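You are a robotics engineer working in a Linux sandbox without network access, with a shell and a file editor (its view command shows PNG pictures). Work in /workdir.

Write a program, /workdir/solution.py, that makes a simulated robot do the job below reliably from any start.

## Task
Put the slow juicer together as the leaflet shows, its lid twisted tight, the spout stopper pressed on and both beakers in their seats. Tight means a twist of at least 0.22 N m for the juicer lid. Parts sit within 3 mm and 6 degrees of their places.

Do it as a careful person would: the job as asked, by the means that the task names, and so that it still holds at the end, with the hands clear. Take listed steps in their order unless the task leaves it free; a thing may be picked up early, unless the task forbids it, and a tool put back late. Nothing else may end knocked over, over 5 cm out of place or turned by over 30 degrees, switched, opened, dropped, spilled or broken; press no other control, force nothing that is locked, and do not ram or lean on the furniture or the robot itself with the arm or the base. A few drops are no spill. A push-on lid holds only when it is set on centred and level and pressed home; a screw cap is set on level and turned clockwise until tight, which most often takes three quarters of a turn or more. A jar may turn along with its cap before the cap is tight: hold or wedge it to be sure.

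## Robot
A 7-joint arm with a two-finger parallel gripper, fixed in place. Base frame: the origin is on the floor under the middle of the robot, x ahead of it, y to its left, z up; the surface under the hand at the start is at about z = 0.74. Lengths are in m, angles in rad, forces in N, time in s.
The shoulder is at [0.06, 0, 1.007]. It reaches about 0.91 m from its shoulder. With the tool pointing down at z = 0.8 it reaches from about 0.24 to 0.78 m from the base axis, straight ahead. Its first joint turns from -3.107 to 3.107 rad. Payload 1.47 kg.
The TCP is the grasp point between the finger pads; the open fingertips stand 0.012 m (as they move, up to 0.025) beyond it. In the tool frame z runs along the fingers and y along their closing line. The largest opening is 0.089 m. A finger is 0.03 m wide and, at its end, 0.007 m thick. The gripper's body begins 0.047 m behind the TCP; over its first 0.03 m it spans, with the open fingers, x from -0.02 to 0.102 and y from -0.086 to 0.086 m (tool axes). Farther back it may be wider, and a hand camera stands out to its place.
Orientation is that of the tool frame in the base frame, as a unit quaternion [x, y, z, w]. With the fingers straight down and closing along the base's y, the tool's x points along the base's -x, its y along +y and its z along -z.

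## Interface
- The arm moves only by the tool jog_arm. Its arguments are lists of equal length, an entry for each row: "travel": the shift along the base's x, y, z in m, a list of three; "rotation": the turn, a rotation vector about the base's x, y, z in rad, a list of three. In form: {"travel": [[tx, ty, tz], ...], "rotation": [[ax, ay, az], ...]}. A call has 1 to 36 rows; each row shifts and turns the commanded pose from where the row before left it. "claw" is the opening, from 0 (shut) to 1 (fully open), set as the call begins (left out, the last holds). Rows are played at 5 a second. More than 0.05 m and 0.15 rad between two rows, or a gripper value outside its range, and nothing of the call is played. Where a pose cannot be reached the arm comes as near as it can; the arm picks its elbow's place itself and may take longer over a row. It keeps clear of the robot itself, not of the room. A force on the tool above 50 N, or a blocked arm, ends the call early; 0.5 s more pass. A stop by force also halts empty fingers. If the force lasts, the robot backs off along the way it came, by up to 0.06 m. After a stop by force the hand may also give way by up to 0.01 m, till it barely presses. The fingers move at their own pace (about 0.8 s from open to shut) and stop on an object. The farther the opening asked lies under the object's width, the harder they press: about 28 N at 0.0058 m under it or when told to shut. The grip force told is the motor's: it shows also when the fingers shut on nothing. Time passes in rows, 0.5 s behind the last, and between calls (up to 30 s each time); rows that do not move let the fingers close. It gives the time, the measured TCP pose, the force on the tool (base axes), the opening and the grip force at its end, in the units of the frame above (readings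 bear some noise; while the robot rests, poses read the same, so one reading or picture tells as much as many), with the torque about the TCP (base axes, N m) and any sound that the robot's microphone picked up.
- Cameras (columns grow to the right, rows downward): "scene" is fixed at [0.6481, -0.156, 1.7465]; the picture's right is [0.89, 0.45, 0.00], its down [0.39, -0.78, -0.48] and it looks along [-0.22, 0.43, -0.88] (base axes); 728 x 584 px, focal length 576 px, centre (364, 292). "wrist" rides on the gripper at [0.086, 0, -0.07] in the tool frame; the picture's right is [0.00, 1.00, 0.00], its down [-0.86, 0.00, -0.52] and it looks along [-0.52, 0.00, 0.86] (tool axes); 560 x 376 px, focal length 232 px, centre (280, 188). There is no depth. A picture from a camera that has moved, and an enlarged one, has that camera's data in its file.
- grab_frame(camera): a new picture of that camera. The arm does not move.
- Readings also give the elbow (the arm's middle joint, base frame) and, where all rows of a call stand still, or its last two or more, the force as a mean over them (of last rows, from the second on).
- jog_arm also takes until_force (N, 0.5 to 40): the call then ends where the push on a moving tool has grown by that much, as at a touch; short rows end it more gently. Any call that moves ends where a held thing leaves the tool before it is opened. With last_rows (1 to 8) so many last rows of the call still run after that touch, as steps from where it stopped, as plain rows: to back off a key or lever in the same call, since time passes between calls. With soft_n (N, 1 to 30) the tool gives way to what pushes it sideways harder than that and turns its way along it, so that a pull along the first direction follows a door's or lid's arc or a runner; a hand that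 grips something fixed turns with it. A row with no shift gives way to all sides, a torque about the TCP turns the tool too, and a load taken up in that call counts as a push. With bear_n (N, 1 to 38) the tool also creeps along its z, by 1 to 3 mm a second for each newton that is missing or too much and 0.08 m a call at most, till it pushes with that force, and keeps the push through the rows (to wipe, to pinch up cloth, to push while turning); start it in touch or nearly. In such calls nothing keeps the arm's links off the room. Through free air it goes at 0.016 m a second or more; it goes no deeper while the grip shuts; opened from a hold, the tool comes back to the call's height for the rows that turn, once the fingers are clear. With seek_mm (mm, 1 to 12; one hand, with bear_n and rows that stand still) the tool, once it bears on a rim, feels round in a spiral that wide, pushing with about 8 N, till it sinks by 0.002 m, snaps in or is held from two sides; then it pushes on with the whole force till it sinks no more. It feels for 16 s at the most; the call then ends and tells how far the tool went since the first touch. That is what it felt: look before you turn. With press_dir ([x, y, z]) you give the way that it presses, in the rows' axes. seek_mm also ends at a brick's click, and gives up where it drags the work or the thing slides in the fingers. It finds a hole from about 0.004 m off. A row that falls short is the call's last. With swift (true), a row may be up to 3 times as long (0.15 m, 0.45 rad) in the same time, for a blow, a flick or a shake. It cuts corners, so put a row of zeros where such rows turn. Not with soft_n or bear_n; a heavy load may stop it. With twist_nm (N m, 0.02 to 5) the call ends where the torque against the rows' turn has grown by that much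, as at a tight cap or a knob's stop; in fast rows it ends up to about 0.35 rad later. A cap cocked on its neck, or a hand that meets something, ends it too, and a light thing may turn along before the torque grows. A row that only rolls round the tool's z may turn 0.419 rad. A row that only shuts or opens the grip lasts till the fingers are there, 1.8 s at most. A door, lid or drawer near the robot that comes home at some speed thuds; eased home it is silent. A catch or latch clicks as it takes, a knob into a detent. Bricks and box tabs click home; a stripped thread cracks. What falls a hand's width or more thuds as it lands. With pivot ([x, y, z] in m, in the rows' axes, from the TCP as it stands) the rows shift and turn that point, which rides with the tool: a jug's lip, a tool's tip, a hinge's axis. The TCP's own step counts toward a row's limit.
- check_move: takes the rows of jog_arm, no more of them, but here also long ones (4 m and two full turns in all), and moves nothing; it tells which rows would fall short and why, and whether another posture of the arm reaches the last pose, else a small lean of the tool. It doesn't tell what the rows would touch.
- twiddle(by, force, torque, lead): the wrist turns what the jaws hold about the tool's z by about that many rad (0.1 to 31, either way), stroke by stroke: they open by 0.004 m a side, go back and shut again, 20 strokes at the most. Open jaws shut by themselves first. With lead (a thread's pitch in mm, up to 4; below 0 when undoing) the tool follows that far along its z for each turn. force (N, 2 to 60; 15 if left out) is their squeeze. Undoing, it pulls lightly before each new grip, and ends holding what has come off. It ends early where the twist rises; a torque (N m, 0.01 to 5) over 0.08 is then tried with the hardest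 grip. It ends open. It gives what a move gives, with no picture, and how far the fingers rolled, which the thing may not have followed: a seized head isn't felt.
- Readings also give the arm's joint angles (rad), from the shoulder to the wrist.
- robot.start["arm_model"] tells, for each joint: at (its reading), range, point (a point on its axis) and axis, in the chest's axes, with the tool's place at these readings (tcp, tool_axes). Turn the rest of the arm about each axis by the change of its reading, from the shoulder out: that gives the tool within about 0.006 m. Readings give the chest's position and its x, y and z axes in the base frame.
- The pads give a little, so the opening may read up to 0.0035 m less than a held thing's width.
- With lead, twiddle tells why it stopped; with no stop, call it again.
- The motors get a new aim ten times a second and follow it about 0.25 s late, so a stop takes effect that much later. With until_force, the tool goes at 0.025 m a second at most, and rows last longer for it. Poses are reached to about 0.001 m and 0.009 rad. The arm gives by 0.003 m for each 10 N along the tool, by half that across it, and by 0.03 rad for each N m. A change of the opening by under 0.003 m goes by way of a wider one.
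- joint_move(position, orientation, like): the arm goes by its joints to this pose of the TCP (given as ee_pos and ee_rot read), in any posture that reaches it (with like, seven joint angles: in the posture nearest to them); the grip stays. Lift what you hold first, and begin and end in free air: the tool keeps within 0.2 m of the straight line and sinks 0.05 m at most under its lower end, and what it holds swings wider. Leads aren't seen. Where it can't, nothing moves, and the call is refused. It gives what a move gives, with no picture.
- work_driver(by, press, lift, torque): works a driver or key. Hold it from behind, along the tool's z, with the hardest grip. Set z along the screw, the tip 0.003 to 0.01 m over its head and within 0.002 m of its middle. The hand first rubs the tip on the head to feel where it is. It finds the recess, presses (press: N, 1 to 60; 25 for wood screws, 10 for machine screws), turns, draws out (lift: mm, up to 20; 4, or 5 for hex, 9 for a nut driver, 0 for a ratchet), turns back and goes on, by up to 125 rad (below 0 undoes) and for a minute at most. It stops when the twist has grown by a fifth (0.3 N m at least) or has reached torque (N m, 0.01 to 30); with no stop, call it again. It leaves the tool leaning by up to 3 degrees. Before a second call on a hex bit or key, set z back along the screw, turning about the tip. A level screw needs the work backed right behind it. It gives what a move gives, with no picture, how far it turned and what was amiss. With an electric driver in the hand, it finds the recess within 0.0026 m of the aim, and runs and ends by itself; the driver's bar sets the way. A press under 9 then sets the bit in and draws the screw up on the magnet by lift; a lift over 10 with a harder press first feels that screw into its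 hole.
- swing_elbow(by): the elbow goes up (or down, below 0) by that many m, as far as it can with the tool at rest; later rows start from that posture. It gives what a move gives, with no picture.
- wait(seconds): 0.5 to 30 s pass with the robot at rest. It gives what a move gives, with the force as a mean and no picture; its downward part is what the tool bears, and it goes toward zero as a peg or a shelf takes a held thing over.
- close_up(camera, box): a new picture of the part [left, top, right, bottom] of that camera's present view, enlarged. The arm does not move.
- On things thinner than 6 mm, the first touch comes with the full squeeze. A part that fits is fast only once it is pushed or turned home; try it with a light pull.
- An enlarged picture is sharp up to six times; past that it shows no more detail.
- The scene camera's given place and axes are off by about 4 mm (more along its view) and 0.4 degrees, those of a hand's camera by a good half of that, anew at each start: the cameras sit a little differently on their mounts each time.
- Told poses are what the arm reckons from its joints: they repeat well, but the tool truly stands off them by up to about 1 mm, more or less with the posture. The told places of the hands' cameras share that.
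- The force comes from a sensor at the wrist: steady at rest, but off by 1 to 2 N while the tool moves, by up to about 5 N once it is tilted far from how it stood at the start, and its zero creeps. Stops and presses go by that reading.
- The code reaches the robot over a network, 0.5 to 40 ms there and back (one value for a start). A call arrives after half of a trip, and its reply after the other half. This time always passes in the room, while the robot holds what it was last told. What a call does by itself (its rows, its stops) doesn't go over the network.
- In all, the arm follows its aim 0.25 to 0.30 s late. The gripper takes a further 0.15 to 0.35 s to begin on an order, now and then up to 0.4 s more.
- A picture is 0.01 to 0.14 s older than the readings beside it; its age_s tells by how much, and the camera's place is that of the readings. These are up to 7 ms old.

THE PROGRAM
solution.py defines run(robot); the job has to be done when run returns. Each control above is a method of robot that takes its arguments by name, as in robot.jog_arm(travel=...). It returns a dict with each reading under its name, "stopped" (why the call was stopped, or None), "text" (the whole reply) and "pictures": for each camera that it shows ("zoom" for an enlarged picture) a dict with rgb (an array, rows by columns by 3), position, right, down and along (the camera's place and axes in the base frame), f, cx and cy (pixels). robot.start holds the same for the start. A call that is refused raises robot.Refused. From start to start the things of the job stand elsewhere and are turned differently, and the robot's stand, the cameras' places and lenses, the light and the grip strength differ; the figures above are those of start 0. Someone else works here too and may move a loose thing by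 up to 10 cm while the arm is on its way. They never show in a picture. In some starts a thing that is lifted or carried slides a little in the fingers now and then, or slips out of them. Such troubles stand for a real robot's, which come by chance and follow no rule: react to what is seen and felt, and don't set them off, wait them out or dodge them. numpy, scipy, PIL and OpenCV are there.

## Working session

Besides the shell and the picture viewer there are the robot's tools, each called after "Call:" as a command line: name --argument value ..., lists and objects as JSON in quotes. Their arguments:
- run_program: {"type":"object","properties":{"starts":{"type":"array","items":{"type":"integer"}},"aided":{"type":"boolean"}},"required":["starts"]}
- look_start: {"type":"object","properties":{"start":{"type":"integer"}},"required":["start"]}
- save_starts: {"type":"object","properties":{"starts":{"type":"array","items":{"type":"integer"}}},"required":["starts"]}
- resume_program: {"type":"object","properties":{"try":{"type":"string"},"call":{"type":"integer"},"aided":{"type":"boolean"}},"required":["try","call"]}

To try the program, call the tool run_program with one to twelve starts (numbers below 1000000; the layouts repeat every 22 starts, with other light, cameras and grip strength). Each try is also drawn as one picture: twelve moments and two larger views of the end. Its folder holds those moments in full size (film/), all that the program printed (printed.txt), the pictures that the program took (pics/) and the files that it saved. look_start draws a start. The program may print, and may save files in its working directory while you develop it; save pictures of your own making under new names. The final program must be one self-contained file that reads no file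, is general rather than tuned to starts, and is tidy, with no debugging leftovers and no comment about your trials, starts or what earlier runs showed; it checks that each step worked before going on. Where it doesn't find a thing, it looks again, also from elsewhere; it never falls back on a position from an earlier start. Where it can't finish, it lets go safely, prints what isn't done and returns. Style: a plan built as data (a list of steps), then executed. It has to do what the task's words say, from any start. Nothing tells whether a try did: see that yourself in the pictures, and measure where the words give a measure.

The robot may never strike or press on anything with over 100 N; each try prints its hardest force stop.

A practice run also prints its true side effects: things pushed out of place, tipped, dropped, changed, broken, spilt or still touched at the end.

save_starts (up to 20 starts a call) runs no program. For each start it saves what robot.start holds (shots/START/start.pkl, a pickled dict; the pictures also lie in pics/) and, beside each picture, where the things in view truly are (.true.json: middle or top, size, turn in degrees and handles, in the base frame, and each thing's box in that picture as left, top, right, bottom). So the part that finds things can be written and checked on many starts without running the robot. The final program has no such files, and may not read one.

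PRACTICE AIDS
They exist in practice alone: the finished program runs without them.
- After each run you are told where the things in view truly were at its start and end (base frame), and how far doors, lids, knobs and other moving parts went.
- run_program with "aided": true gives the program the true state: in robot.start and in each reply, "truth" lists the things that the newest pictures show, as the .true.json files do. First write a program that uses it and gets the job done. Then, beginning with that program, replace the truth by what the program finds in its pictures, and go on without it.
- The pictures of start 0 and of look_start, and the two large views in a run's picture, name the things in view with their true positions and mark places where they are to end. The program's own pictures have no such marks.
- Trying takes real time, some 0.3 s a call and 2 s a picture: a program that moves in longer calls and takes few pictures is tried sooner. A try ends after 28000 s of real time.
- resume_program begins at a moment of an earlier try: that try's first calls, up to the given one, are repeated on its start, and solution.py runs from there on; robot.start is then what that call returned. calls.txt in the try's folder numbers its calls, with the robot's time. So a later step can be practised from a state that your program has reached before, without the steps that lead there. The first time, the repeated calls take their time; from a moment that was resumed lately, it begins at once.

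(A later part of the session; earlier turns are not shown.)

```bash
cd /workdir; ls; wc -l dev/*.py; cat build.sh
```

```text
build.sh
c.sh
dev
dev_ctx3a
dev_ctx4
lg.sh
lint.py
mont.py
pics
runs
shots
solution.py
start0
sub.py
tmp
    25 dev/aid.py
   208 dev/arm.py
    91 dev/bench.py
    30 dev/drop.py
   269 dev/geom.py
    10 dev/head.py
   177 dev/hunt.py
   430 dev/job.py
    35 dev/lay.py
     6 dev/lib.py
    41 dev/off.py
    54 dev/parts.py
    64 dev/plan.py
    60 dev/spy.py
   202 dev/vision.py
   202 dev/ways.py
    36 dev/x0.py
    26 dev/x1.py
  1966 total
#!/bin/bash
# usage: build.sh            -> final build ;  build.sh dev [RESUME_STATE|-] [LASTSTEP] -> logging build
cd /workdir/dev; cat head.py geom.py vision.py parts.py plan.py arm.py bench.py hunt.py ways.py job.py > /tmp/sol.py
if [ "$1" = dev ]; then cat spy.py aid.py >> /tmp/sol.py; r=None; [ -n "$2" ] && [ "$2" != - ] && r="'$(realpath /workdir/$2)'"; echo "RESUME = $r; LASTSTEP = ${3:-99}" >> /tmp/sol.py
else sed -i '/self\.note(/d' /tmp/sol.py; fi
cp /tmp/sol.py /workdir/solution.py; python /workdir/lint.py; wc -l /workdir/solution.py
```

```bash
cd /workdir; cat dev/head.py dev/geom.py dev/vision.py
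```

```text
from collections import namedtuple
from copy import copy
from functools import lru_cache
from itertools import product
from operator import itemgetter

import cv2
import numpy as np
from scipy.spatial.transform import Rotation

# ---------------------------------------------------------------- geometry

MM = 1e-3
UP = np.array([0.0, 0.0, 1.0])


def unit(v):
    return v / np.maximum(np.linalg.norm(v, axis=-1, keepdims=True), 1e-12)


def turn(rotvec):
    return Rotation.from_rotvec(rotvec).as_matrix()


def rotvec(R):
    return Rotation.from_matrix(R).as_rotvec()


def wrap(angle):
    return (angle + np.pi) % (2 * np.pi) - np.pi


def pose(position=(0, 0, 0), R=np.eye(3)):
    T = np.eye(4)
    T[:3, :3], T[:3, 3] = R, position
    return T


def upright(position, yaw=0.0):
    return pose(position, turn([0, 0, yaw]))


HALF_TURN = upright((0, 0, 0), np.pi)


def inverse(T):
    return pose(-T[:3, :3].T @ T[:3, 3], T[:3, :3].T)


def apply(T, points):
    return np.asarray(points) @ T[:3, :3].T + T[:3, 3]


def shifted(T, offset):
    return pose(T[:3, 3] + offset, T[:3, :3])


def nudged(T, change, frame):
    """T after a shift and a turn (six numbers) given in the axes of frame, about its origin."""
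    return frame @ pose(change[:3], turn(change[3:])) @ inverse(frame) @ T


def apart(A, B):
    return float(np.linalg.norm((B - A)[:3, 3]))


def angle_between(A, B):
    return float(np.linalg.norm(rotvec(B[:3, :3] @ A[:3, :3].T)))


def between(A, B, share):
    return pose(A[:3, 3] + share * (B - A)[:3, 3], turn(share * rotvec(B[:3, :3] @ A[:3, :3].T)) @ A[:3, :3])


def yaw_of(T):
    return float(np.arctan2(T[1, 0], T[0, 0]))


def lean_of(T):
    return float(np.arccos(np.clip(T[2, 2], -1, 1)))


def standing(T):
    return lean_of(T) < 0.15


class Outline:
    """A polygon (given in mm) with a table of signed distances."""

    def __init__(self, corners):
        p = np.array(corners, float) * MM
        self.points = p = p if cv2.contourArea(np.float32(corners), oriented=True) > 0 else p[::-1]
        along = np.roll(p, -1, 0) - p
        self.normals = unit(np.c_[along[:, 1], -along[:, 0]])
        self.sharp = np.sum(self.normals * np.roll(self.normals, 1, 0), 1) < np.cos(np.radians(50))
        self.cell = max(0.2 * MM, np.ptp(p, axis=0).max() / 600)
        self.low, self.high = p.min(0) - 10 * MM, p.max(0) + 10 * MM
        self.table = None

    def distance(self, q):
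        if self.table is None:
            width, height = ((self.high - self.low) / self.cell).astype(int) + 2
            inside = np.zeros((height, width), np.uint8)
            cv2.fillPoly(inside, [np.round((self.points - self.low) / self.cell * 16).astype(np.int32)], 1, shift=4)
            spread = [cv2.distanceTransform(m, cv2.DIST_L2, cv2.DIST_MASK_PRECISE) for m in (1 - inside, inside)]
            self.table = (spread[0] - spread[1] + inside) * self.cell
        near = np.clip(q, self.low, self.high)
        index = np.round((near - self.low) / self.cell).astype(int)
        return self.table[index[..., 1], index[..., 0]] + np.linalg.norm(q - near, axis=-1)


class Turned:
    """A solid of revolution about an upright axis; its section is given as (radius, height) in mm."""

    def __init__(self, section, x=0.0, clear=False, drawn=True):
        self.outline = Outline(section)
        self.centre = np.array([x * MM, 0.0, 0.0])
        self.clear, self.drawn = clear, drawn
        self.solid = Outline([(r if r > 0 else -9, z) for r, z in section])

    def distance(self, points):
        p = points - self.centre
        return self.solid.distance(np.stack([np.hypot(p[..., 0], p[..., 1]), p[..., 2]], -1))

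    def surface(self, step):
        out = []
        corners = self.outline.points
        for a, b in zip(corners, np.roll(corners, -1, 0)):
            for r, z in np.linspace(a, b, int(np.linalg.norm(b - a) / step) + 1, endpoint=False):
                t = np.linspace(0, 2 * np.pi, int(2 * np.pi * r / step) + 1, endpoint=False)
                out.append(np.c_[r * np.cos(t), r * np.sin(t), np.full(len(t), z)])
        return np.concatenate(out) + self.centre

    def edges(self, eye, step):
        """Points and tangents of the creases and outlines that an eye at this place can expect."""
        eye = eye - self.centre
        corners, normals = self.outline.points, self.outline.normals
        points, tangents = [], []
        for i, (r, z) in enumerate(corners):
            if r > 0:
                t = np.linspace(0, 2 * np.pi, max(24, int(2 * np.pi * r / step)), endpoint=False)
                out = np.c_[np.cos(t), np.sin(t), np.zeros(len(t))]
                p = r * out + z * UP
                a, b = (np.sum((n[0] * out + n[1] * UP) * (eye - p), 1) for n in (normals[i - 1], normals[i]))
                keep = (a * b < 0) | (self.outline.sharp[i] & (self.clear | (a > 0)))
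                points.append(p[keep])
                tangents.append(np.cross(UP, out[keep]))
            (r2, z2), (nr, nz) = corners[(i + 1) % len(corners)], normals[i]
            if nr > 0.05:
                cos = (nr * r + nz * (z - eye[2])) / (nr * np.hypot(eye[0], eye[1]) + 1e-9)
                count = int(np.hypot(r2 - r, z2 - z) / step)
                for side in (-1, 1) if abs(cos) < 1 and count else ():
                    t = np.arctan2(eye[1], eye[0]) + side * np.arccos(cos)
                    a, b = (np.array([q * np.cos(t), q * np.sin(t), h]) for q, h in ((r, z), (r2, z2)))
                    points.append(a + np.outer((np.arange(count) + 0.5) / count, b - a))
                    tangents.append(np.tile(unit(b - a), (count, 1)))
        return np.concatenate(points) + self.centre, np.concatenate(tangents)


class Prism:
    """An upright prism over a polygon, between two heights (all in mm)."""

    def __init__(self, corners, bottom, top, clear=False, drawn=True):
        self.outline = Outline(corners)
        self.bottom, self.top = bottom * MM, top * MM
        self.clear, self.drawn = clear, drawn

    def distance(self, points):
        a = self.outline.distance(points[..., :2])
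        b = np.maximum(self.bottom - points[..., 2], points[..., 2] - self.top)
        return np.minimum(np.maximum(a, b), 0) + np.hypot(np.maximum(a, 0), np.maximum(b, 0))

    def surface(self, step):
        corners = self.outline.points
        rim = np.concatenate([np.linspace(a, b, int(np.linalg.norm(b - a) / step) + 1, endpoint=False)
                              for a, b in zip(corners, np.roll(corners, -1, 0))])
        grid = np.stack(np.meshgrid(*(np.arange(a, b, step) + step / 2 for a, b in
                                      zip(corners.min(0), corners.max(0)))), -1).reshape(-1, 2)
        grid = grid[self.outline.distance(grid) < 0]
        layers = [(rim, z) for z in np.linspace(self.bottom, self.top, int((self.top - self.bottom) / step) + 2)]
        return np.concatenate([np.c_[xy, np.full(len(xy), z)] for xy, z in
                               layers + [(grid, self.bottom), (grid, self.top)]])

    def edges(self, eye, step):
        corners, normals = self.outline.points, self.outline.normals
        facing = np.sum(normals * (eye[:2] - corners), 1) > 0
        lines = []
        for i, (a, b) in enumerate(zip(corners, np.roll(corners, -1, 0))):
            for z, seen in ((self.top, eye[2] > self.top), (self.bottom, eye[2] < self.bottom)):
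                if seen or facing[i] or self.clear:
                    lines.append((np.r_[a, z], np.r_[b, z]))
            if facing[i] != facing[i - 1] or (self.outline.sharp[i] and (facing[i] or self.clear)):
                lines.append((np.r_[a, self.bottom], np.r_[a, self.top]))
        points, tangents = [np.zeros((0, 3))], [np.zeros((0, 3))]
        for a, b in lines:
            count = max(1, int(np.linalg.norm(b - a) / step))
            points.append(a + np.outer((np.arange(count) + 0.5) / count, b - a))
            tangents.append(np.tile(unit(b - a), (count, 1)))
        return np.concatenate(points), np.concatenate(tangents)


class Laid:
    """A solid moved to another pose."""

    def __init__(self, solid, T):
        self.solid, self.T, self.back = solid, T, inverse(T)
        self.clear, self.drawn = solid.clear, solid.drawn

    def distance(self, points):
        return self.solid.distance(apply(self.back, points))

    def surface(self, step):
        return apply(self.T, self.solid.surface(step))

    def edges(self, eye, step):
        points, tangents = self.solid.edges(apply(self.back, eye), step)
        return apply(self.T, points), tangents @ self.T[:3, :3].T


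def slab(corners, half_width, **look):
    """A prism that lies along x, over a polygon in (y, z)."""
    return Laid(Prism(corners, -half_width, half_width, **look), pose(R=np.eye(3)[:, [1, 2, 0]]))


def block(x0, x1, y0, y1, bottom, top, **look):
    return Prism([(x0, y0), (x1, y0), (x1, y1), (x0, y1)], bottom, top, **look)


class Shape:
    """A rigid thing made of solids."""

    def __init__(self, *solids):
        self.solids = solids
        self._surfaces = {}
        points = self.surface(8 * MM)
        self.middle, self.half = (points.min(0) + points.max(0)) / 2, np.ptp(points, axis=0) / 2
        self.radius = float(np.linalg.norm(points - self.middle, axis=1).max())
        self.height = float(points[:, 2].max())

    def surface(self, step):
        if step not in self._surfaces:
            self._surfaces[step] = np.concatenate([s.surface(step) for s in self.solids])
        return self._surfaces[step]

    def distance(self, points):
        return np.min([s.distance(points) for s in self.solids], 0)

    def heights(self, T):
        """The heights of its lowest and its highest point at this pose."""
        z = apply(T, self.surface(4 * MM))[:, 2]
        return z.min(), z.max()

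    def lying(self, degrees):
        """Its pose when it lies on the ground at this tilt, with its middle over the origin."""
        T = pose(R=turn([0, np.radians(degrees), 0]))
        return shifted(T, -np.r_[apply(T, self.middle)[:2], self.heights(T)[0]])

    def edges(self, eye, step):
        points, tangents = (np.concatenate(a) for a in zip(*(s.edges(eye, step) for s in self.solids if s.drawn)))
        return points, tangents

    def hides(self, points, eye, margin):
        """Which points are hidden from the eye by the opaque solids, grown by margin."""
        opaque = [s for s in self.solids if not s.clear]
        hidden = np.zeros(len(points), bool)
        ways, lengths = unit(eye - points), np.linalg.norm(eye - points, axis=1)
        nearest = np.sum((self.middle - points) * ways, 1)
        chord = (self.radius + 2 * MM) ** 2 - np.sum((self.middle - points) ** 2, 1) + nearest ** 2
        chord = np.sqrt(np.maximum(chord, 0))
        gone, end = np.maximum(nearest - chord, 0.5 * MM), np.minimum(nearest + chord, lengths - 5 * MM)
        busy = np.flatnonzero((gone < end) & bool(opaque))
        while len(busy):
            at = points[busy] + ways[busy] * gone[busy, None]
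            room = np.min([s.distance(at) for s in opaque], 0) - margin
            hidden[busy] = room < 0
            gone[busy] += np.maximum(0.7 * room, 1.0 * MM)
            busy = busy[(room >= 0) & (gone[busy] < end[busy])]
        return hidden

# ---------------------------------------------------------------- pictures

CAMERA_MOUNT = pose([0.0856, 0.0, -0.0693], turn([0, -0.5436, 0]) @ turn([0, 0, np.pi / 2]))


class View:
    """A picture with the pose of its camera; hand and blinds list (shape, pose) of what may hide a thing."""

    def __init__(self, picture, correction=np.eye(4)):
        axes = Rotation.from_matrix(np.c_[picture["right"], picture["down"], picture["along"]]).as_matrix()
        self.told = pose(picture["position"], axes)
        self.camera = self.told @ correction
        self.tool = self.told @ inverse(CAMERA_MOUNT)
        self.f = picture["f"]
        self.centre = np.array([picture["cx"], picture["cy"]]) - 0.5
        self.rgb = np.asarray(picture["rgb"], np.float32)
        self.size = np.array(self.rgb.shape[1::-1])
        self.hand, self.blinds = [], []
        r, g, b = np.moveaxis(np.sqrt(self.rgb + 4), -1, 0)
        self.tones = cv2.GaussianBlur(np.dstack([(r + g + b) / 3, 2 * (r - g), 2 * (b - g)]), (0, 0), 0.8)
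        self._slopes = {}

    @property
    def eye(self):
        return self.camera[:3, 3]

    def project(self, points, camera=None):
        camera = self.camera if camera is None else camera
        p = (points - camera[:3, 3]) @ camera[:3, :3]
        return self.centre + self.f * p[..., :2] / np.maximum(p[..., 2:], 1e-3)

    def contains(self, pixels, border=0):
        return np.all((pixels >= border) & (pixels <= self.size - 1 - border), -1)

    def scale(self, point):
        """Pixels per metre at this point."""
        return self.f / np.maximum((point - self.eye) @ self.camera[:3, 2], 0.02)

    def slopes(self, blur):
        """How the tones change along the columns and along the rows."""
        blur = round(blur * 2) / 2
        if blur not in self._slopes:
            smooth = cv2.GaussianBlur(self.tones, (0, 0), blur)
            self._slopes[blur] = [cv2.Sobel(smooth, -1, *d, scale=np.hypot(blur, 1.5) * 2.5 / 8)
                                  for d in ((1, 0), (0, 1))]
        return self._slopes[blur]

    def trace(self, shape, T, step=None):
        """The edge points of a shape that this view should show (in the shape's frame), with their normals."""
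        eye = apply(inverse(T), self.eye)
        step = step or max(5 / self.scale(apply(T, shape.middle)), shape.radius / 60)
        points, tangents = shape.edges(eye, step)
        keep = self.contains(self.project(apply(T, points)), 4)
        keep[keep] = ~shape.hides(points[keep], eye, -0.3 * MM)
        for other, place in self.hand + self.blinds:
            into = inverse(place)
            keep[keep] = ~other.hides(apply(into @ T, points[keep]), apply(into, self.eye), 0.8 * MM)
        points, tangents = points[keep], tangents[keep]
        ahead = unit(self.project(apply(T, points + 0.2 * MM * tangents)) - self.project(apply(T, points)))
        return points, np.c_[-ahead[:, 1], ahead[:, 0]]

    def match(self, pixels, normals, reach):
        """The edge next to each pixel along its normal: where it is and how sure that is."""
        if not len(pixels):
            return pixels, np.zeros(0)
        across = np.arange(-int(reach) - 3, int(reach) + 3.1, 0.5)
        tangents = np.c_[normals[:, 1], -normals[:, 0]]
        middle = pixels[:, None] + across[:, None] * normals[:, None]
        profile = np.mean([sample(self.tones, middle + k * tangents[:, None]) for k in (-4, -2, 0, 2, 4)], 0)
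        rise = np.linalg.norm(profile[:, 4:] - profile[:, :-4], axis=2)
        across = across[3:-3]
        left, mid, right = rise[:, :-2], rise[:, 1:-1], rise[:, 2:]
        sure = mid ** 2 / (mid ** 2 + FAINT ** 2)
        merit = np.where((mid >= left) & (mid > right), sure * mid ** 0.3 * np.exp(-(across / reach) ** 2), 0)
        rows, best = np.arange(len(pixels)), merit.argmax(1)
        left, mid, right = left[rows, best], mid[rows, best], right[rows, best]
        offset = across[best] + np.clip(0.25 * (right - left) / np.maximum(2 * mid - left - right, 1e-6), -0.5, 0.5)
        return pixels + offset[:, None] * normals, np.where(merit[rows, best] > 0, sure[rows, best], 0)


FAINT = 0.2


def sample(image, pixels):
    pixels = np.asarray(pixels, np.float32)
    return cv2.remap(image, pixels[..., 0], pixels[..., 1], cv2.INTER_LINEAR, borderMode=cv2.BORDER_REPLICATE)


def edge_scores(view, shape, T, candidates, blur):
    """How well the shape's edges lie on the picture's at each candidate pose near T."""
    points, normals = view.trace(shape, T)
    if len(points) < 10:
        return np.zeros(len(candidates))
    some = slice(None, None, len(points) // 350 + 1)
    points, normals = points[some], normals[some].astype(np.float32)
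    du, dv = view.slopes(max(0.5, blur * view.scale(apply(T, shape.middle))))
    scores = []
    for chunk in np.array_split(candidates, len(candidates) // 1000 + 1):
        pixels = view.project(points @ chunk[:, :3, :3].transpose(0, 2, 1) + chunk[:, None, :3, 3])
        a, b = sample(du, pixels), sample(dv, pixels)
        across = np.linalg.norm(a * normals[:, :1] + b * normals[:, 1:], axis=2)
        along = np.linalg.norm(a * normals[:, 1:] - b * normals[:, :1], axis=2)
        scores.append(np.mean((across - along) / (across + along + 3 * FAINT) * view.contains(pixels), 1))
    return np.concatenate(scores)


def peaks(places, scores, distance, count):
    """The indices of the best scores whose places lie at least this far from each other."""
    found, scores = [], np.array(scores, float)
    while len(found) < count and np.isfinite(scores.max(initial=-np.inf)):
        found.append(scores.argmax())
        scores[np.linalg.norm(places - places[found[-1]], axis=1) < distance] = -np.inf
    return found


def search(views, shape, T, frame, spans):
    """The best few poses on a grid round T, and the grid's step; spans are shifts and turns in the axes of frame."""
    lever = max(np.linalg.norm(apply(T, shape.middle) - frame[:3, 3]), 0.7 * shape.radius)
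    steps = np.r_[[1.0 * MM] * 3, [1.0 * MM / lever] * 3]
    while np.prod(2 * np.round(spans / steps) + 1) > 9000:
        steps *= 1.1
    grid = np.array(list(product(*(range(-n, n + 1) for n in np.round(spans / steps).astype(int)))))
    moves = np.tile(np.eye(4), (len(grid), 1, 1))
    moves[:, :3, :3], moves[:, :3, 3] = turn((grid * steps)[:, 3:]), (grid * steps)[:, :3]
    candidates = frame @ moves @ inverse(frame) @ T
    scores = sum(edge_scores(view, shape, T, candidates, 0.4 * steps[0]) for view in views)
    return candidates[peaks(grid, scores, 1.9, 3)], steps[0]


def edge_terms(views, shape, poses, reach):
    """Matches the shape's edges in each view at its pose.

    Gives their misfit (m) as a function of the shape's pose and the cameras', their weights and the reach that was used.
    """
    terms, weights, reaches = [], [], []
    for view, T in zip(views, poses):
        points, normals = view.trace(shape, T)
        scale = view.scale(apply(T, shape.middle))
        found, sure = view.match(view.project(apply(T, points)), normals, max(reach * scale, 1.5))
        terms.append((view, points, found, normals / scale))
        weights.append(sure)
        reaches.append(max(reach, 1.5 / scale))

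    def misfit(place, correction=None):
        cameras = [view.camera if correction is None else view.told @ correction for view in views]
        return np.concatenate([np.sum((view.project(apply(place, points), camera) - found) * across, 1)
                               for (view, points, found, across), camera in zip(terms, cameras)])

    return misfit, np.concatenate(weights), max(reaches)


def solve(misfits, weights, reach, sigmas, start):
    """Robust least squares: the numbers that fit best, each held near zero by its sigma."""
    x = start.copy()
    free = np.flatnonzero(sigmas)
    for _ in range(3):
        r = misfits(x)
        J = np.stack([(misfits(x + 1e-5 * np.eye(len(x))[i]) - r) / 1e-5 for i in free], 1)
        w = weights / (1 + (r / (0.3 * reach)) ** 2) ** 2 / (1.0 * MM) ** 2
        prior = 1 / sigmas[free] ** 2
        x[free] -= np.linalg.solve(J.T @ (J * w[:, None]) + np.diag(prior), J.T @ (w * r) + prior * x[free])
    return x


def refine(views, shape, T, frame, sigmas, reaches=(2 * MM, 1.2 * MM, 0.7 * MM)):
    """The pose near T whose edges fit the views best, and the share of its edges that were found.

    The shape may look a little larger or smaller than it is, so its size says little about its distance.
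    """
    x, sigmas = np.zeros(7), np.r_[sigmas, 0.2 * MM / shape.radius]

    def placed(numbers):
        return nudged(T, numbers[:6], frame) @ pose(-numbers[6] * shape.middle, (1 + numbers[6]) * np.eye(3))

    for reach in reaches:
        misfit, weights, reach = edge_terms(views, shape, [placed(np.r_[x[:6], 0])] * len(views), reach)
        if len(weights) < 12:
            return T, 0.0
        x = solve(lambda numbers: misfit(placed(numbers)), weights, reach, sigmas, x)
    return nudged(T, x[:6], frame), float(np.mean(weights * (np.abs(misfit(placed(x))) < 0.5 * reach)))


def calibrate(views, shape, poses, T):
    """Fits the camera's true place on its mount to views of one thing on the table, each showing it at its pose.

    Gives the median misfit, the correction of the camera's told pose, and the thing's true pose, which lies near T.
    """
    views = [copy(view) for view in views]
    sigmas = np.r_[[4 * MM] * 3, [0.004] * 3, 20 * MM, 20 * MM, 0.5 * MM, 0, 0, 0.1]
    misfit, weights, _ = edge_terms(views, shape, poses, 1.0 * MM)

    def unpack(numbers):
        return nudged(T, numbers[6:], T), pose(numbers[:3], turn(numbers[3:6]))

    x = np.zeros(12)
    for reach in (30 * MM, 1.5 * MM, 1.0 * MM, 0.7 * MM):
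        x = solve(lambda numbers: misfit(*unpack(numbers)), weights, reach, sigmas, x)
        fitted, correction = unpack(x)
        for view in views:
            view.camera = view.told @ correction
        misfit, weights, _ = edge_terms(views, shape, [fitted] * len(views), min(reach, 1.5 * MM))
    return float(np.median(np.abs(misfit(fitted)))), correction, fitted
```

```bash
cd /workdir; cat dev/parts.py dev/plan.py dev/arm.py
```

```text
# ---------------------------------------------------------------- the things (sizes in mm)

TABLE = 0.74


def arc(radius, start, end, count, centre=(0, 0)):
    return [(centre[0] + radius * np.cos(t), centre[1] + radius * np.sin(t))
            for t in np.radians(np.linspace(start, end, count + 1))]


def mirrored(corners):
    return [(x, -y) for x, y in corners[::-1]]


def tube(inner, outer, bottom, top, **look):
    return Turned([(inner, bottom), (outer, bottom), (outer, top), (inner, top)], **look)


def beaker(**look):
    return Shape(Turned([(0, 0), (31.7, 0), (36, 80), (33, 80), (29, 4), (0, 4)], **look))


PLATE = arc(43, 0, 90, 4, (108.3, 20.4)) + arc(30.6, 90, 180, 4, (-120.7, 32.8))
COLLAR = arc(61.3, 13.7, 159.9, 8) + arc(53.7, 159.9, 13.7, 8)
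BASE = Shape(tube(0, 61.2, 13, 115.5), Prism(PLATE + mirrored(PLATE), 3, 13), tube(0, 5.7, 115.5, 151),
             Prism(COLLAR, 115.5, 123.6), Prism(mirrored(COLLAR), 115.5, 123.6),
             tube(33.3, 36.6, 12.8, 13.1, x=106.3), tube(33.3, 36.6, 12.8, 13.1, x=-106.3))
PULP_BEAKER = beaker()
JUICE_BEAKER = beaker(clear=True)
SIEVE = Shape(Turned([(0, 0), (20, 0), (28, 19), (38, 19), (38, 21.2), (29.4, 21.2), (29.4, 31), (26.3, 31),
                      (26.3, 21), (18.3, 1.5), (0, 1.5)]))
BOWL = Shape(Turned([(0, 0), (52.6, 0), (53, 55), (49.7, 55), (49.2, 5.3), (0, 5.3)], clear=True),
             block(-83.8, -51.7, -16.6, 16.6, 0, 19.7), tube(6.8, 9.7, 5.3, 19),
             block(-89.8, -83.8, 13.6, 16.8, 0, 21.5), block(-89.8, -83.8, -16.8, -13.6, 0, 21.5),
             block(-93.7, -89.8, 9.3, 16.8, 0, 21.5), block(-93.7, -89.8, -16.8, -9.3, 0, 21.5),
             block(50, 97.8, -11.3, 11.3, 0, 15.8, clear=True), tube(0, 5.4, 15.8, 26, x=85.9))
STOPPER = Shape(Turned([(0, 11), (7.6, 11), (7.6, 0), (10.4, 0), (10.4, 19), (9.2, 20), (0, 20)]))
GATE = Shape(block(-2, 2, -13, 13, 0, 36))
STAND = Shape(block(3, 20, -20, 20, 0, 13), block(-20, -3, -20, 20, 0, 13), block(-3, 3, -20, 20, 0, 4, drawn=False))
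RING = Shape(tube(10.5, 16, 0, 12))
CAGE = Shape(tube(43, 47, 55, 66), tube(37.8, 47, 0, 6))
BASKET = Shape(tube(37.4, 40.7, 62.5, 82), Turned([(18, 0), (29.6, 0), (30.2, 4), (18, 4)]),
               Turned([(27, 2), (29.9, 2), (38.7, 64), (36, 64)]))
AUGER = Shape(Turned([(0, 52), (18, 52), (22.4, 58.4), (8.7, 66.3), (8.7, 82.9), (7.4, 84.2), (0, 84.2)]),
              Turned([(0, 0), (19.5, 0), (22, 56), (0, 56)]),
              Turned([(0, 5), (25, 5), (30, 49), (22.3, 53), (22.3, 58), (0, 58)], drawn=False))
LID = Shape(Turned([(0, 0), (57, 0), (57, 12), (53.5, 12), (53.5, 62.8), (20, 62.8), (20, 100), (16, 100),
                    (16, 59.5), (0, 59.5)], clear=True))
HOPPER = Shape(Turned([(20.3, 0), (24.2, 0), (24.2, 15), (45, 40), (42, 40), (21.5, 17.4), (15.7, 17.4),
                       (15.7, 14.5), (20.3, 14.5)]))
PUSHER = Shape(Turned([(0, 0), (13, 0), (14.4, 1.5), (14.4, 45.4), (19, 45.4), (19, 48), (10.9, 48), (10.9, 84),
                       (9, 86), (0, 86)]))
LEAFLET = Shape(slab([(-95, 0), (-94, 0), (57, 263), (56, 264)], 212, drawn=False),
                slab([(-95, 0), (95, 0), (56.7, 264)], 212))

# ---------------------------------------------------------------- the plan

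# A grip closes on a width, with the fingertips at one height of the part, which ends at the other. With a radius it
# pinches a wall there. The wall may slope outward; a slope of 180 degrees takes the part from its foot.
# spare: the room at each open finger. past: how far the pads may reach past the part's axis.
Grip = namedtuple("Grip", "width tip end radius slope spare past azimuths", defaults=(0, 0, 7, 31, (0,)))
# seen: the share of its edges that a picture has to show. righting: the grips for it once it has fallen over.
# tilts: how it can lie on the table, the handiest way first. turns: how many ways round it fits its seat.
# rest: how high it stands over the table in its stand. reversible: both of its ends are alike.
Part = namedtuple("Part", "shape colours seen grip righting tilts turns rest reversible",
                  defaults=(None, (), (0,), 24, 0, False))
# seat: the part's place on its carrier (x, z). entry: how far over that it first meets other parts.
Step = namedtuple("Step", "action part carrier seat entry", defaults=(None, None, None))

BOWL_WALL = [side + angle for angle in range(-75, 76, 15) for side in (0, 180)]
BEAKER_GRIPS = Grip(71, 52, 80), [Grip(71, 48, 80), Grip(66, 28, 0, slope=180)], (0, 87, 180)
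PARTS = {
    "base": Part(BASE, ["cream", "black"], 0.42, turns=1),
    "leaflet": Part(LEAFLET, ["print"], 0.7, turns=1),
    "stand": Part(STAND, ["paper", "paper"], 0.5, turns=2),
    "pulp beaker": Part(PULP_BEAKER, ["black"], 0.6, *BEAKER_GRIPS),
    "juice beaker": Part(JUICE_BEAKER, ["teal"], 0.42, *BEAKER_GRIPS),
    "sieve": Part(SIEVE, ["green"], 0.55, Grip(58.8, 22.7, 31),
                  [Grip(76, 29, 12, slope=180, spare=6)], (0, 46, 60, 72, 180)),
    "bowl": Part(BOWL, ["teal", "black"], 0.35, Grip(5.8, 27, 55, radius=50, azimuths=BOWL_WALL), turns=1),
    "stopper": Part(STOPPER, ["orange"], 0.6, Grip(20.8, 5, 19, spare=6),
                    [Grip(20.8, 2, 20, past=8.4), Grip(20.8, 18, 0, slope=180, past=8.4)], (0, 90, 180)),
    "gate": Part(GATE, ["yellow"], 0.6, Grip(26, 21.5, 36, spare=6),
                 [Grip(26, 10, 36, spare=5, past=0.9)], (90, 0), turns=2, rest=4, reversible=True),
    "ring": Part(RING, ["red"], 0.55, Grip(32, 4.5, 12, spare=3.5), [Grip(32, 1.5, 12, past=14)], (0, 90),
                 reversible=True),
    "cage": Part(CAGE, ["green", "green"], 0.42, Grip(6.8, 53, 66, radius=43.6, spare=5),
                 [Grip(6.8, 47, 66, radius=43.6), Grip(10.5, 15, 0, radius=41.8, slope=180)], (0, 90, 180)),
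    "basket": Part(BASKET, ["black", "black"], 0.5, Grip(81.4, 68.5, 82),
                   [Grip(81.4, 58, 82), Grip(66, 25, 0, slope=180)], (0, 80, 180)),
    "auger": Part(AUGER, ["brown", "brown"], 0.36, Grip(17.2, 69.5, 83), [Grip(17.2, 67.5, 83)], (0, 84)),
    "lid": Part(LID, ["teal"], 0.38, Grip(40, 72, 100), [Grip(40, 68, 100)], (0, 94)),
    "hopper": Part(HOPPER, ["cream"], 0.55, Grip(5, 25, 40, radius=29.6, slope=41, spare=5),
                   [Grip(48.4, 13, 0, slope=180)], (0, 63, 75, 180)),
    "pusher": Part(PUSHER, ["black"], 0.5, Grip(21.8, 66, 85, spare=5),
                   [Grip(21.8, 56, 85, past=20), Grip(28.8, 28, 0, slope=180, past=14)], (0, 84, 180)),
}

PLAN = [
    Step("spot", "leaflet"),
    Step("measure", "base"),
    Step("survey", "the table"),
    Step("set in", "pulp beaker", "base", (-106.3, 13), 3),
    Step("set in", "juice beaker", "base", (106.3, 13), 3),
    Step("set in", "sieve", "juice beaker", (0, 62), 18),
    Step("set in", "bowl", "base", (0, 115), 36),
    Step("press on", "stopper", "bowl", (85.9, 15.8), 11),
    Step("set in", "gate", "bowl", (-86.8, 4), 18),
    Step("set in", "ring", "bowl", (0, 5.3), 50),
    Step("set in", "cage", "bowl", (0, 5.3), 50),
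    Step("set in", "basket", "bowl", (0, 5.3), 66),
    Step("set in", "auger", "basket", (0, 14), 68),
    Step("set in", "lid", "bowl", (0, 51.5), 52),
    Step("tighten", "lid", "bowl", (0, 47.4)),
    Step("set in", "hopper", "lid", (0, 85.5), 15),
    Step("set in", "pusher", "hopper", (0, -27.3), 68),
    Step("stand clear", "of the juicer"),
]
# ---------------------------------------------------------------- hand and arm

SHOULDER = np.array([0.06, 0.0, 1.007])
UPPER_ARM, FOREARM = 0.2977, 0.3512
FULL_GAP = 0.089
PAD_HALF_WIDTH = 15.5 * MM
DOWN = np.diag([1.0, -1.0, -1.0])

PALM = (Laid(Prism([(-21, -47), (21, -47), (38, -153), (-38, -153)], -52, 52), pose(R=turn([np.pi / 2, 0, 0]))),
        tube(0, 40, -250, -153), block(76, 108, -13, 13, -96, -62, clear=True),
        block(36, 80, -5, 5, -124, -85, clear=True),
        block(-56, -33, -20, 20, -117, -77))


class Trouble(Exception):
    """A step did not go as planned and has to be taken up again."""


def fingertip(gap):
    """How far the fingertips stand beyond the TCP at this opening."""
    return (np.sqrt(55 ** 2 - (gap / MM / 2 - 8.9) ** 2) - 30) * MM


@lru_cache(None)
def hand_at(gap_mm):
    h, t = gap_mm / 2, fingertip(gap_mm * MM) / MM
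    swing = np.arcsin(35.5 / 55) - np.arcsin((h - 8.9) / 55)
    y, z = 35 + 52 * np.cos(swing) - 22 * np.sin(swing), -90 + 52 * np.sin(swing) + 22 * np.cos(swing)
    outlines = [([(h, t), (h + 7, t), (h + 7, t - 38), (h, t - 38)], 15.5),
                ([(h + 7, t - 7), (h + 14, t - 7), (h + 16, t - 38), (h + 7, t - 38)], 13),
                ([(h + 3, t - 38), (h + 18, t - 38), (y, z + 3), (y, z - 5), (35, -90), (14, -75)], 14)]
    return Shape(*PALM, *(slab([(side * a, b) for a, b in corners], half)
                          for corners, half in outlines for side in (1, -1)))


def hand(gap):
    return hand_at(int(np.clip(round(gap / MM), 0, 89)))


def bearing(point):
    return float(np.arctan2(point[1] - SHOULDER[1], point[0] - SHOULDER[0]))


def span(point):
    return float(np.hypot(point[0] - SHOULDER[0], point[1] - SHOULDER[1]))


Posture = namedtuple("Posture", "elbow wrist stretch swivel bend roll")


def posture(T):
    """How the arm stands, elbow up, with its tool at T."""
    z = T[:3, 2]
    flange = T[:3, 3] - 0.247 * z - SHOULDER
    forearm = flange
    for _ in range(5):
        out = unit(forearm - (forearm @ z) * z)
        wrist = flange - 0.076 * out
        stretch = np.linalg.norm(wrist)
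        d = np.clip(stretch, 0.1, UPPER_ARM + FOREARM - 1e-4)
        level = unit(wrist * [1, 1, 0])
        slope = np.arcsin(wrist[2] / stretch) - np.arccos((FOREARM ** 2 + d ** 2 - UPPER_ARM ** 2) / (2 * FOREARM * d))
        forearm = np.cos(slope - 0.2225) * level + np.sin(slope - 0.2225) * UP
    elbow = wrist - FOREARM * (np.cos(slope) * level + np.sin(slope) * UP)
    side = np.cross(UP, level)
    swivel = np.arctan2(z @ side, z @ np.cross(side, forearm))
    return Posture(elbow + SHOULDER, wrist + SHOULDER, stretch, swivel, np.arccos(forearm @ z),
                   np.arctan2(out @ T[:3, 1] * -1, out @ T[:3, 0]))


def reachable(T):
    arm = posture(T)
    return 0.2 < arm.stretch < 0.64 and abs(arm.swivel) < 2.1 and 0.22 < arm.bend < 2.7 and abs(arm.roll) < 2.85


def polar(T):
    """A tool pose as bearing, distance and height, with its lean and roll as seen along that bearing."""
    angle = bearing(T[:3, 3])
    R = turn([0, 0, -angle]) @ T[:3, :3] @ DOWN
    lean = unit(np.cross(UP, R[:, 2])) * np.arccos(np.clip(R[2, 2], -1, 1))
    return np.array([angle, span(T[:3, 3]), T[2, 3], lean[0], lean[1], yaw_of(turn(-lean) @ R)])


def from_polar(angle, distance, height, lean_x=0.0, lean_y=0.0, roll=0.0):
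    position = [SHOULDER[0] + distance * np.cos(angle), SHOULDER[1] + distance * np.sin(angle), height]
    return pose(position, turn([0, 0, angle]) @ turn([lean_x, lean_y, 0]) @ turn([0, 0, roll]) @ DOWN)


def sweep(corners, step=0.04, twist=0.125):
    """Tool poses along a way through polar corners, starting and ending gently."""
    corners = np.array(corners)
    legs = np.diff(corners, axis=0)
    shift = np.linalg.norm(np.c_[legs[:, 0] * np.maximum(corners[1:, 1], corners[:-1, 1]), legs[:, 1:3]], axis=1)
    spin = np.hypot(legs[:, 0] + legs[:, 5], np.linalg.norm(legs[:, 3:5], axis=1))
    poses = []
    for start, leg, rows in zip(corners, legs, np.maximum(shift / step, spin / twist)):
        if rows > 0.003:
            pace = np.r_[0.5, np.ones(int(np.ceil(rows - 1))), 0.5]
            poses += [from_polar(*(start + share * leg)) for share in np.cumsum(pace) / pace.sum()]
    return poses


def within_reach(T, height=None, distance=np.inf):
    """T at this height and no farther out than this, drawn in until the arm can reach it."""
    place = polar(T)
    place[1:3] = min(place[1], distance), place[2] if height is None else height
    while place[1] > 0.3 and posture(from_polar(*place)).stretch > 0.63:
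        place[1] -= 5 * MM
    return from_polar(*place)


def body(tool, gap, step):
    """Points on the hand and along the forearm, and the radius that each one stands for."""
    arm = posture(tool)
    links = np.r_[np.linspace(apply(tool, [0, 0, -0.247]), arm.wrist, 3), np.linspace(arm.wrist, arm.elbow, 9)]
    skin = hand(gap).surface(step)
    return np.r_[apply(tool, skin), links], np.r_[2 * MM * (skin[:, 2] < -45 * MM), np.full(len(links), 0.055)]


class Arm:
    """Moves the tool along given poses and takes the hand camera's pictures."""

    def __init__(self, robot):
        self.robot = robot
        self.reading = robot.start
        self.correction = np.eye(4)
        self.offsets = []
        self.heard = ""
        self.rested = True
        self.wide = View(robot.start["pictures"]["wrist"])
        self.align(self.wide)
        self.aim = self.tool

    def told(self):
        return pose(self.reading["ee_pos"], Rotation.from_quat(self.reading["ee_rot"]).as_matrix())

    def align(self, view):
        """Keeps the readings of the tool's pose in step with the finer ones that come with pictures."""
        self.tool, told = view.tool, self.told()
        self.offsets.append(np.r_[view.tool[:3, 3] - told[:3, 3], rotvec(view.tool[:3, :3] @ told[:3, :3].T)])

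    def take(self, reading, aim):
        """Takes in a reply. The joints stick a little, so the commanded pose is trusted more than one reading."""
        self.reading, self.rested = reading, False
        self.heard += " " + str(reading.get("heard") or "")
        offset, told = np.median(self.offsets, 0), self.told()
        self.tool = pose(told[:3, 3] + offset[:3], turn(offset[3:]) @ told[:3, :3])
        sound = not reading["stopped"] and apart(aim, self.tool) < 2.5 * MM
        self.aim = between(aim, self.tool, 0.3) if sound else self.tool

    @property
    def gap(self):
        return self.reading["finger_gap"]

    @property
    def twist(self):
        return self.reading["moment"][2]

    def follow(self, poses, **how):
        """Plays the poses as rows; tells whether they ended at the force or the twist that was asked for."""
        for first in range(0, len(poses), 36):
            rows = [self.aim, *poses[first:first + 36]]
            self.take(self.robot.jog_arm(
                travel=[(b - a)[:3, 3].tolist() for a, b in zip(rows, rows[1:])],
                rotation=[rotvec(b[:3, :3] @ a[:3, :3].T).round(9).tolist() for a, b in zip(rows, rows[1:])],
                **how), rows[-1])
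            if self.reading["stopped"]:
                if "asked" not in self.reading["stopped"]:
                    raise Trouble(self.reading["stopped"].split(";")[0])
                return True
        return False

    def line(self, goal, step=0.02, **how):
        rows = int(max(apart(self.aim, goal) / step, angle_between(self.aim, goal) / 0.08)) + 1
        return self.follow([between(self.aim, goal, (k + 1) / rows) for k in range(rows)], **how)

    def settle(self, goal):
        """Goes to a goal close by; a small bob frees the joints as long as the tool stands beside it."""
        self.line(goal, 0.01)
        for _ in range(3):
            if np.linalg.norm((self.tool - goal)[:2, 3]) > 0.45 * MM:
                self.follow([shifted(goal, 4 * MM * UP), goal])

    def claw(self, gap):
        self.follow([self.aim], claw=float(np.clip(gap / FULL_GAP, 0, 1)))

    def overview(self):
        return View(self.robot.grab_frame(camera="scene")["pictures"]["scene"])

    def look(self, points=None):
        """A picture of the hand's camera, enlarged round these points if there are any."""
        if not self.rested:
            self.take(self.robot.wait(seconds=0.5), self.aim)
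            self.rested = True
        if points is None:
            picture = self.robot.grab_frame(camera="wrist")["pictures"]["wrist"]
        else:
            whole = self.wide.size
            pixels = self.wide.project(points, self.tool @ CAMERA_MOUNT @ self.correction)
            low, high = (np.clip(p, 0, whole) for p in (pixels.min(0), pixels.max(0)))
            size = whole * np.clip(np.max((high - low + 16) / whole), 0.2, 1)
            corner = np.clip((low + high - size) / 2, 0, whole - size)
            box = [int(round(c)) for c in (*corner, *(corner + size))]
            picture = self.robot.close_up(camera="wrist", box=box)["pictures"]["zoom"]
        view = View(picture, self.correction)
        self.align(view)
        view.hand = [(hand(self.gap), view.tool)]
        return view
```

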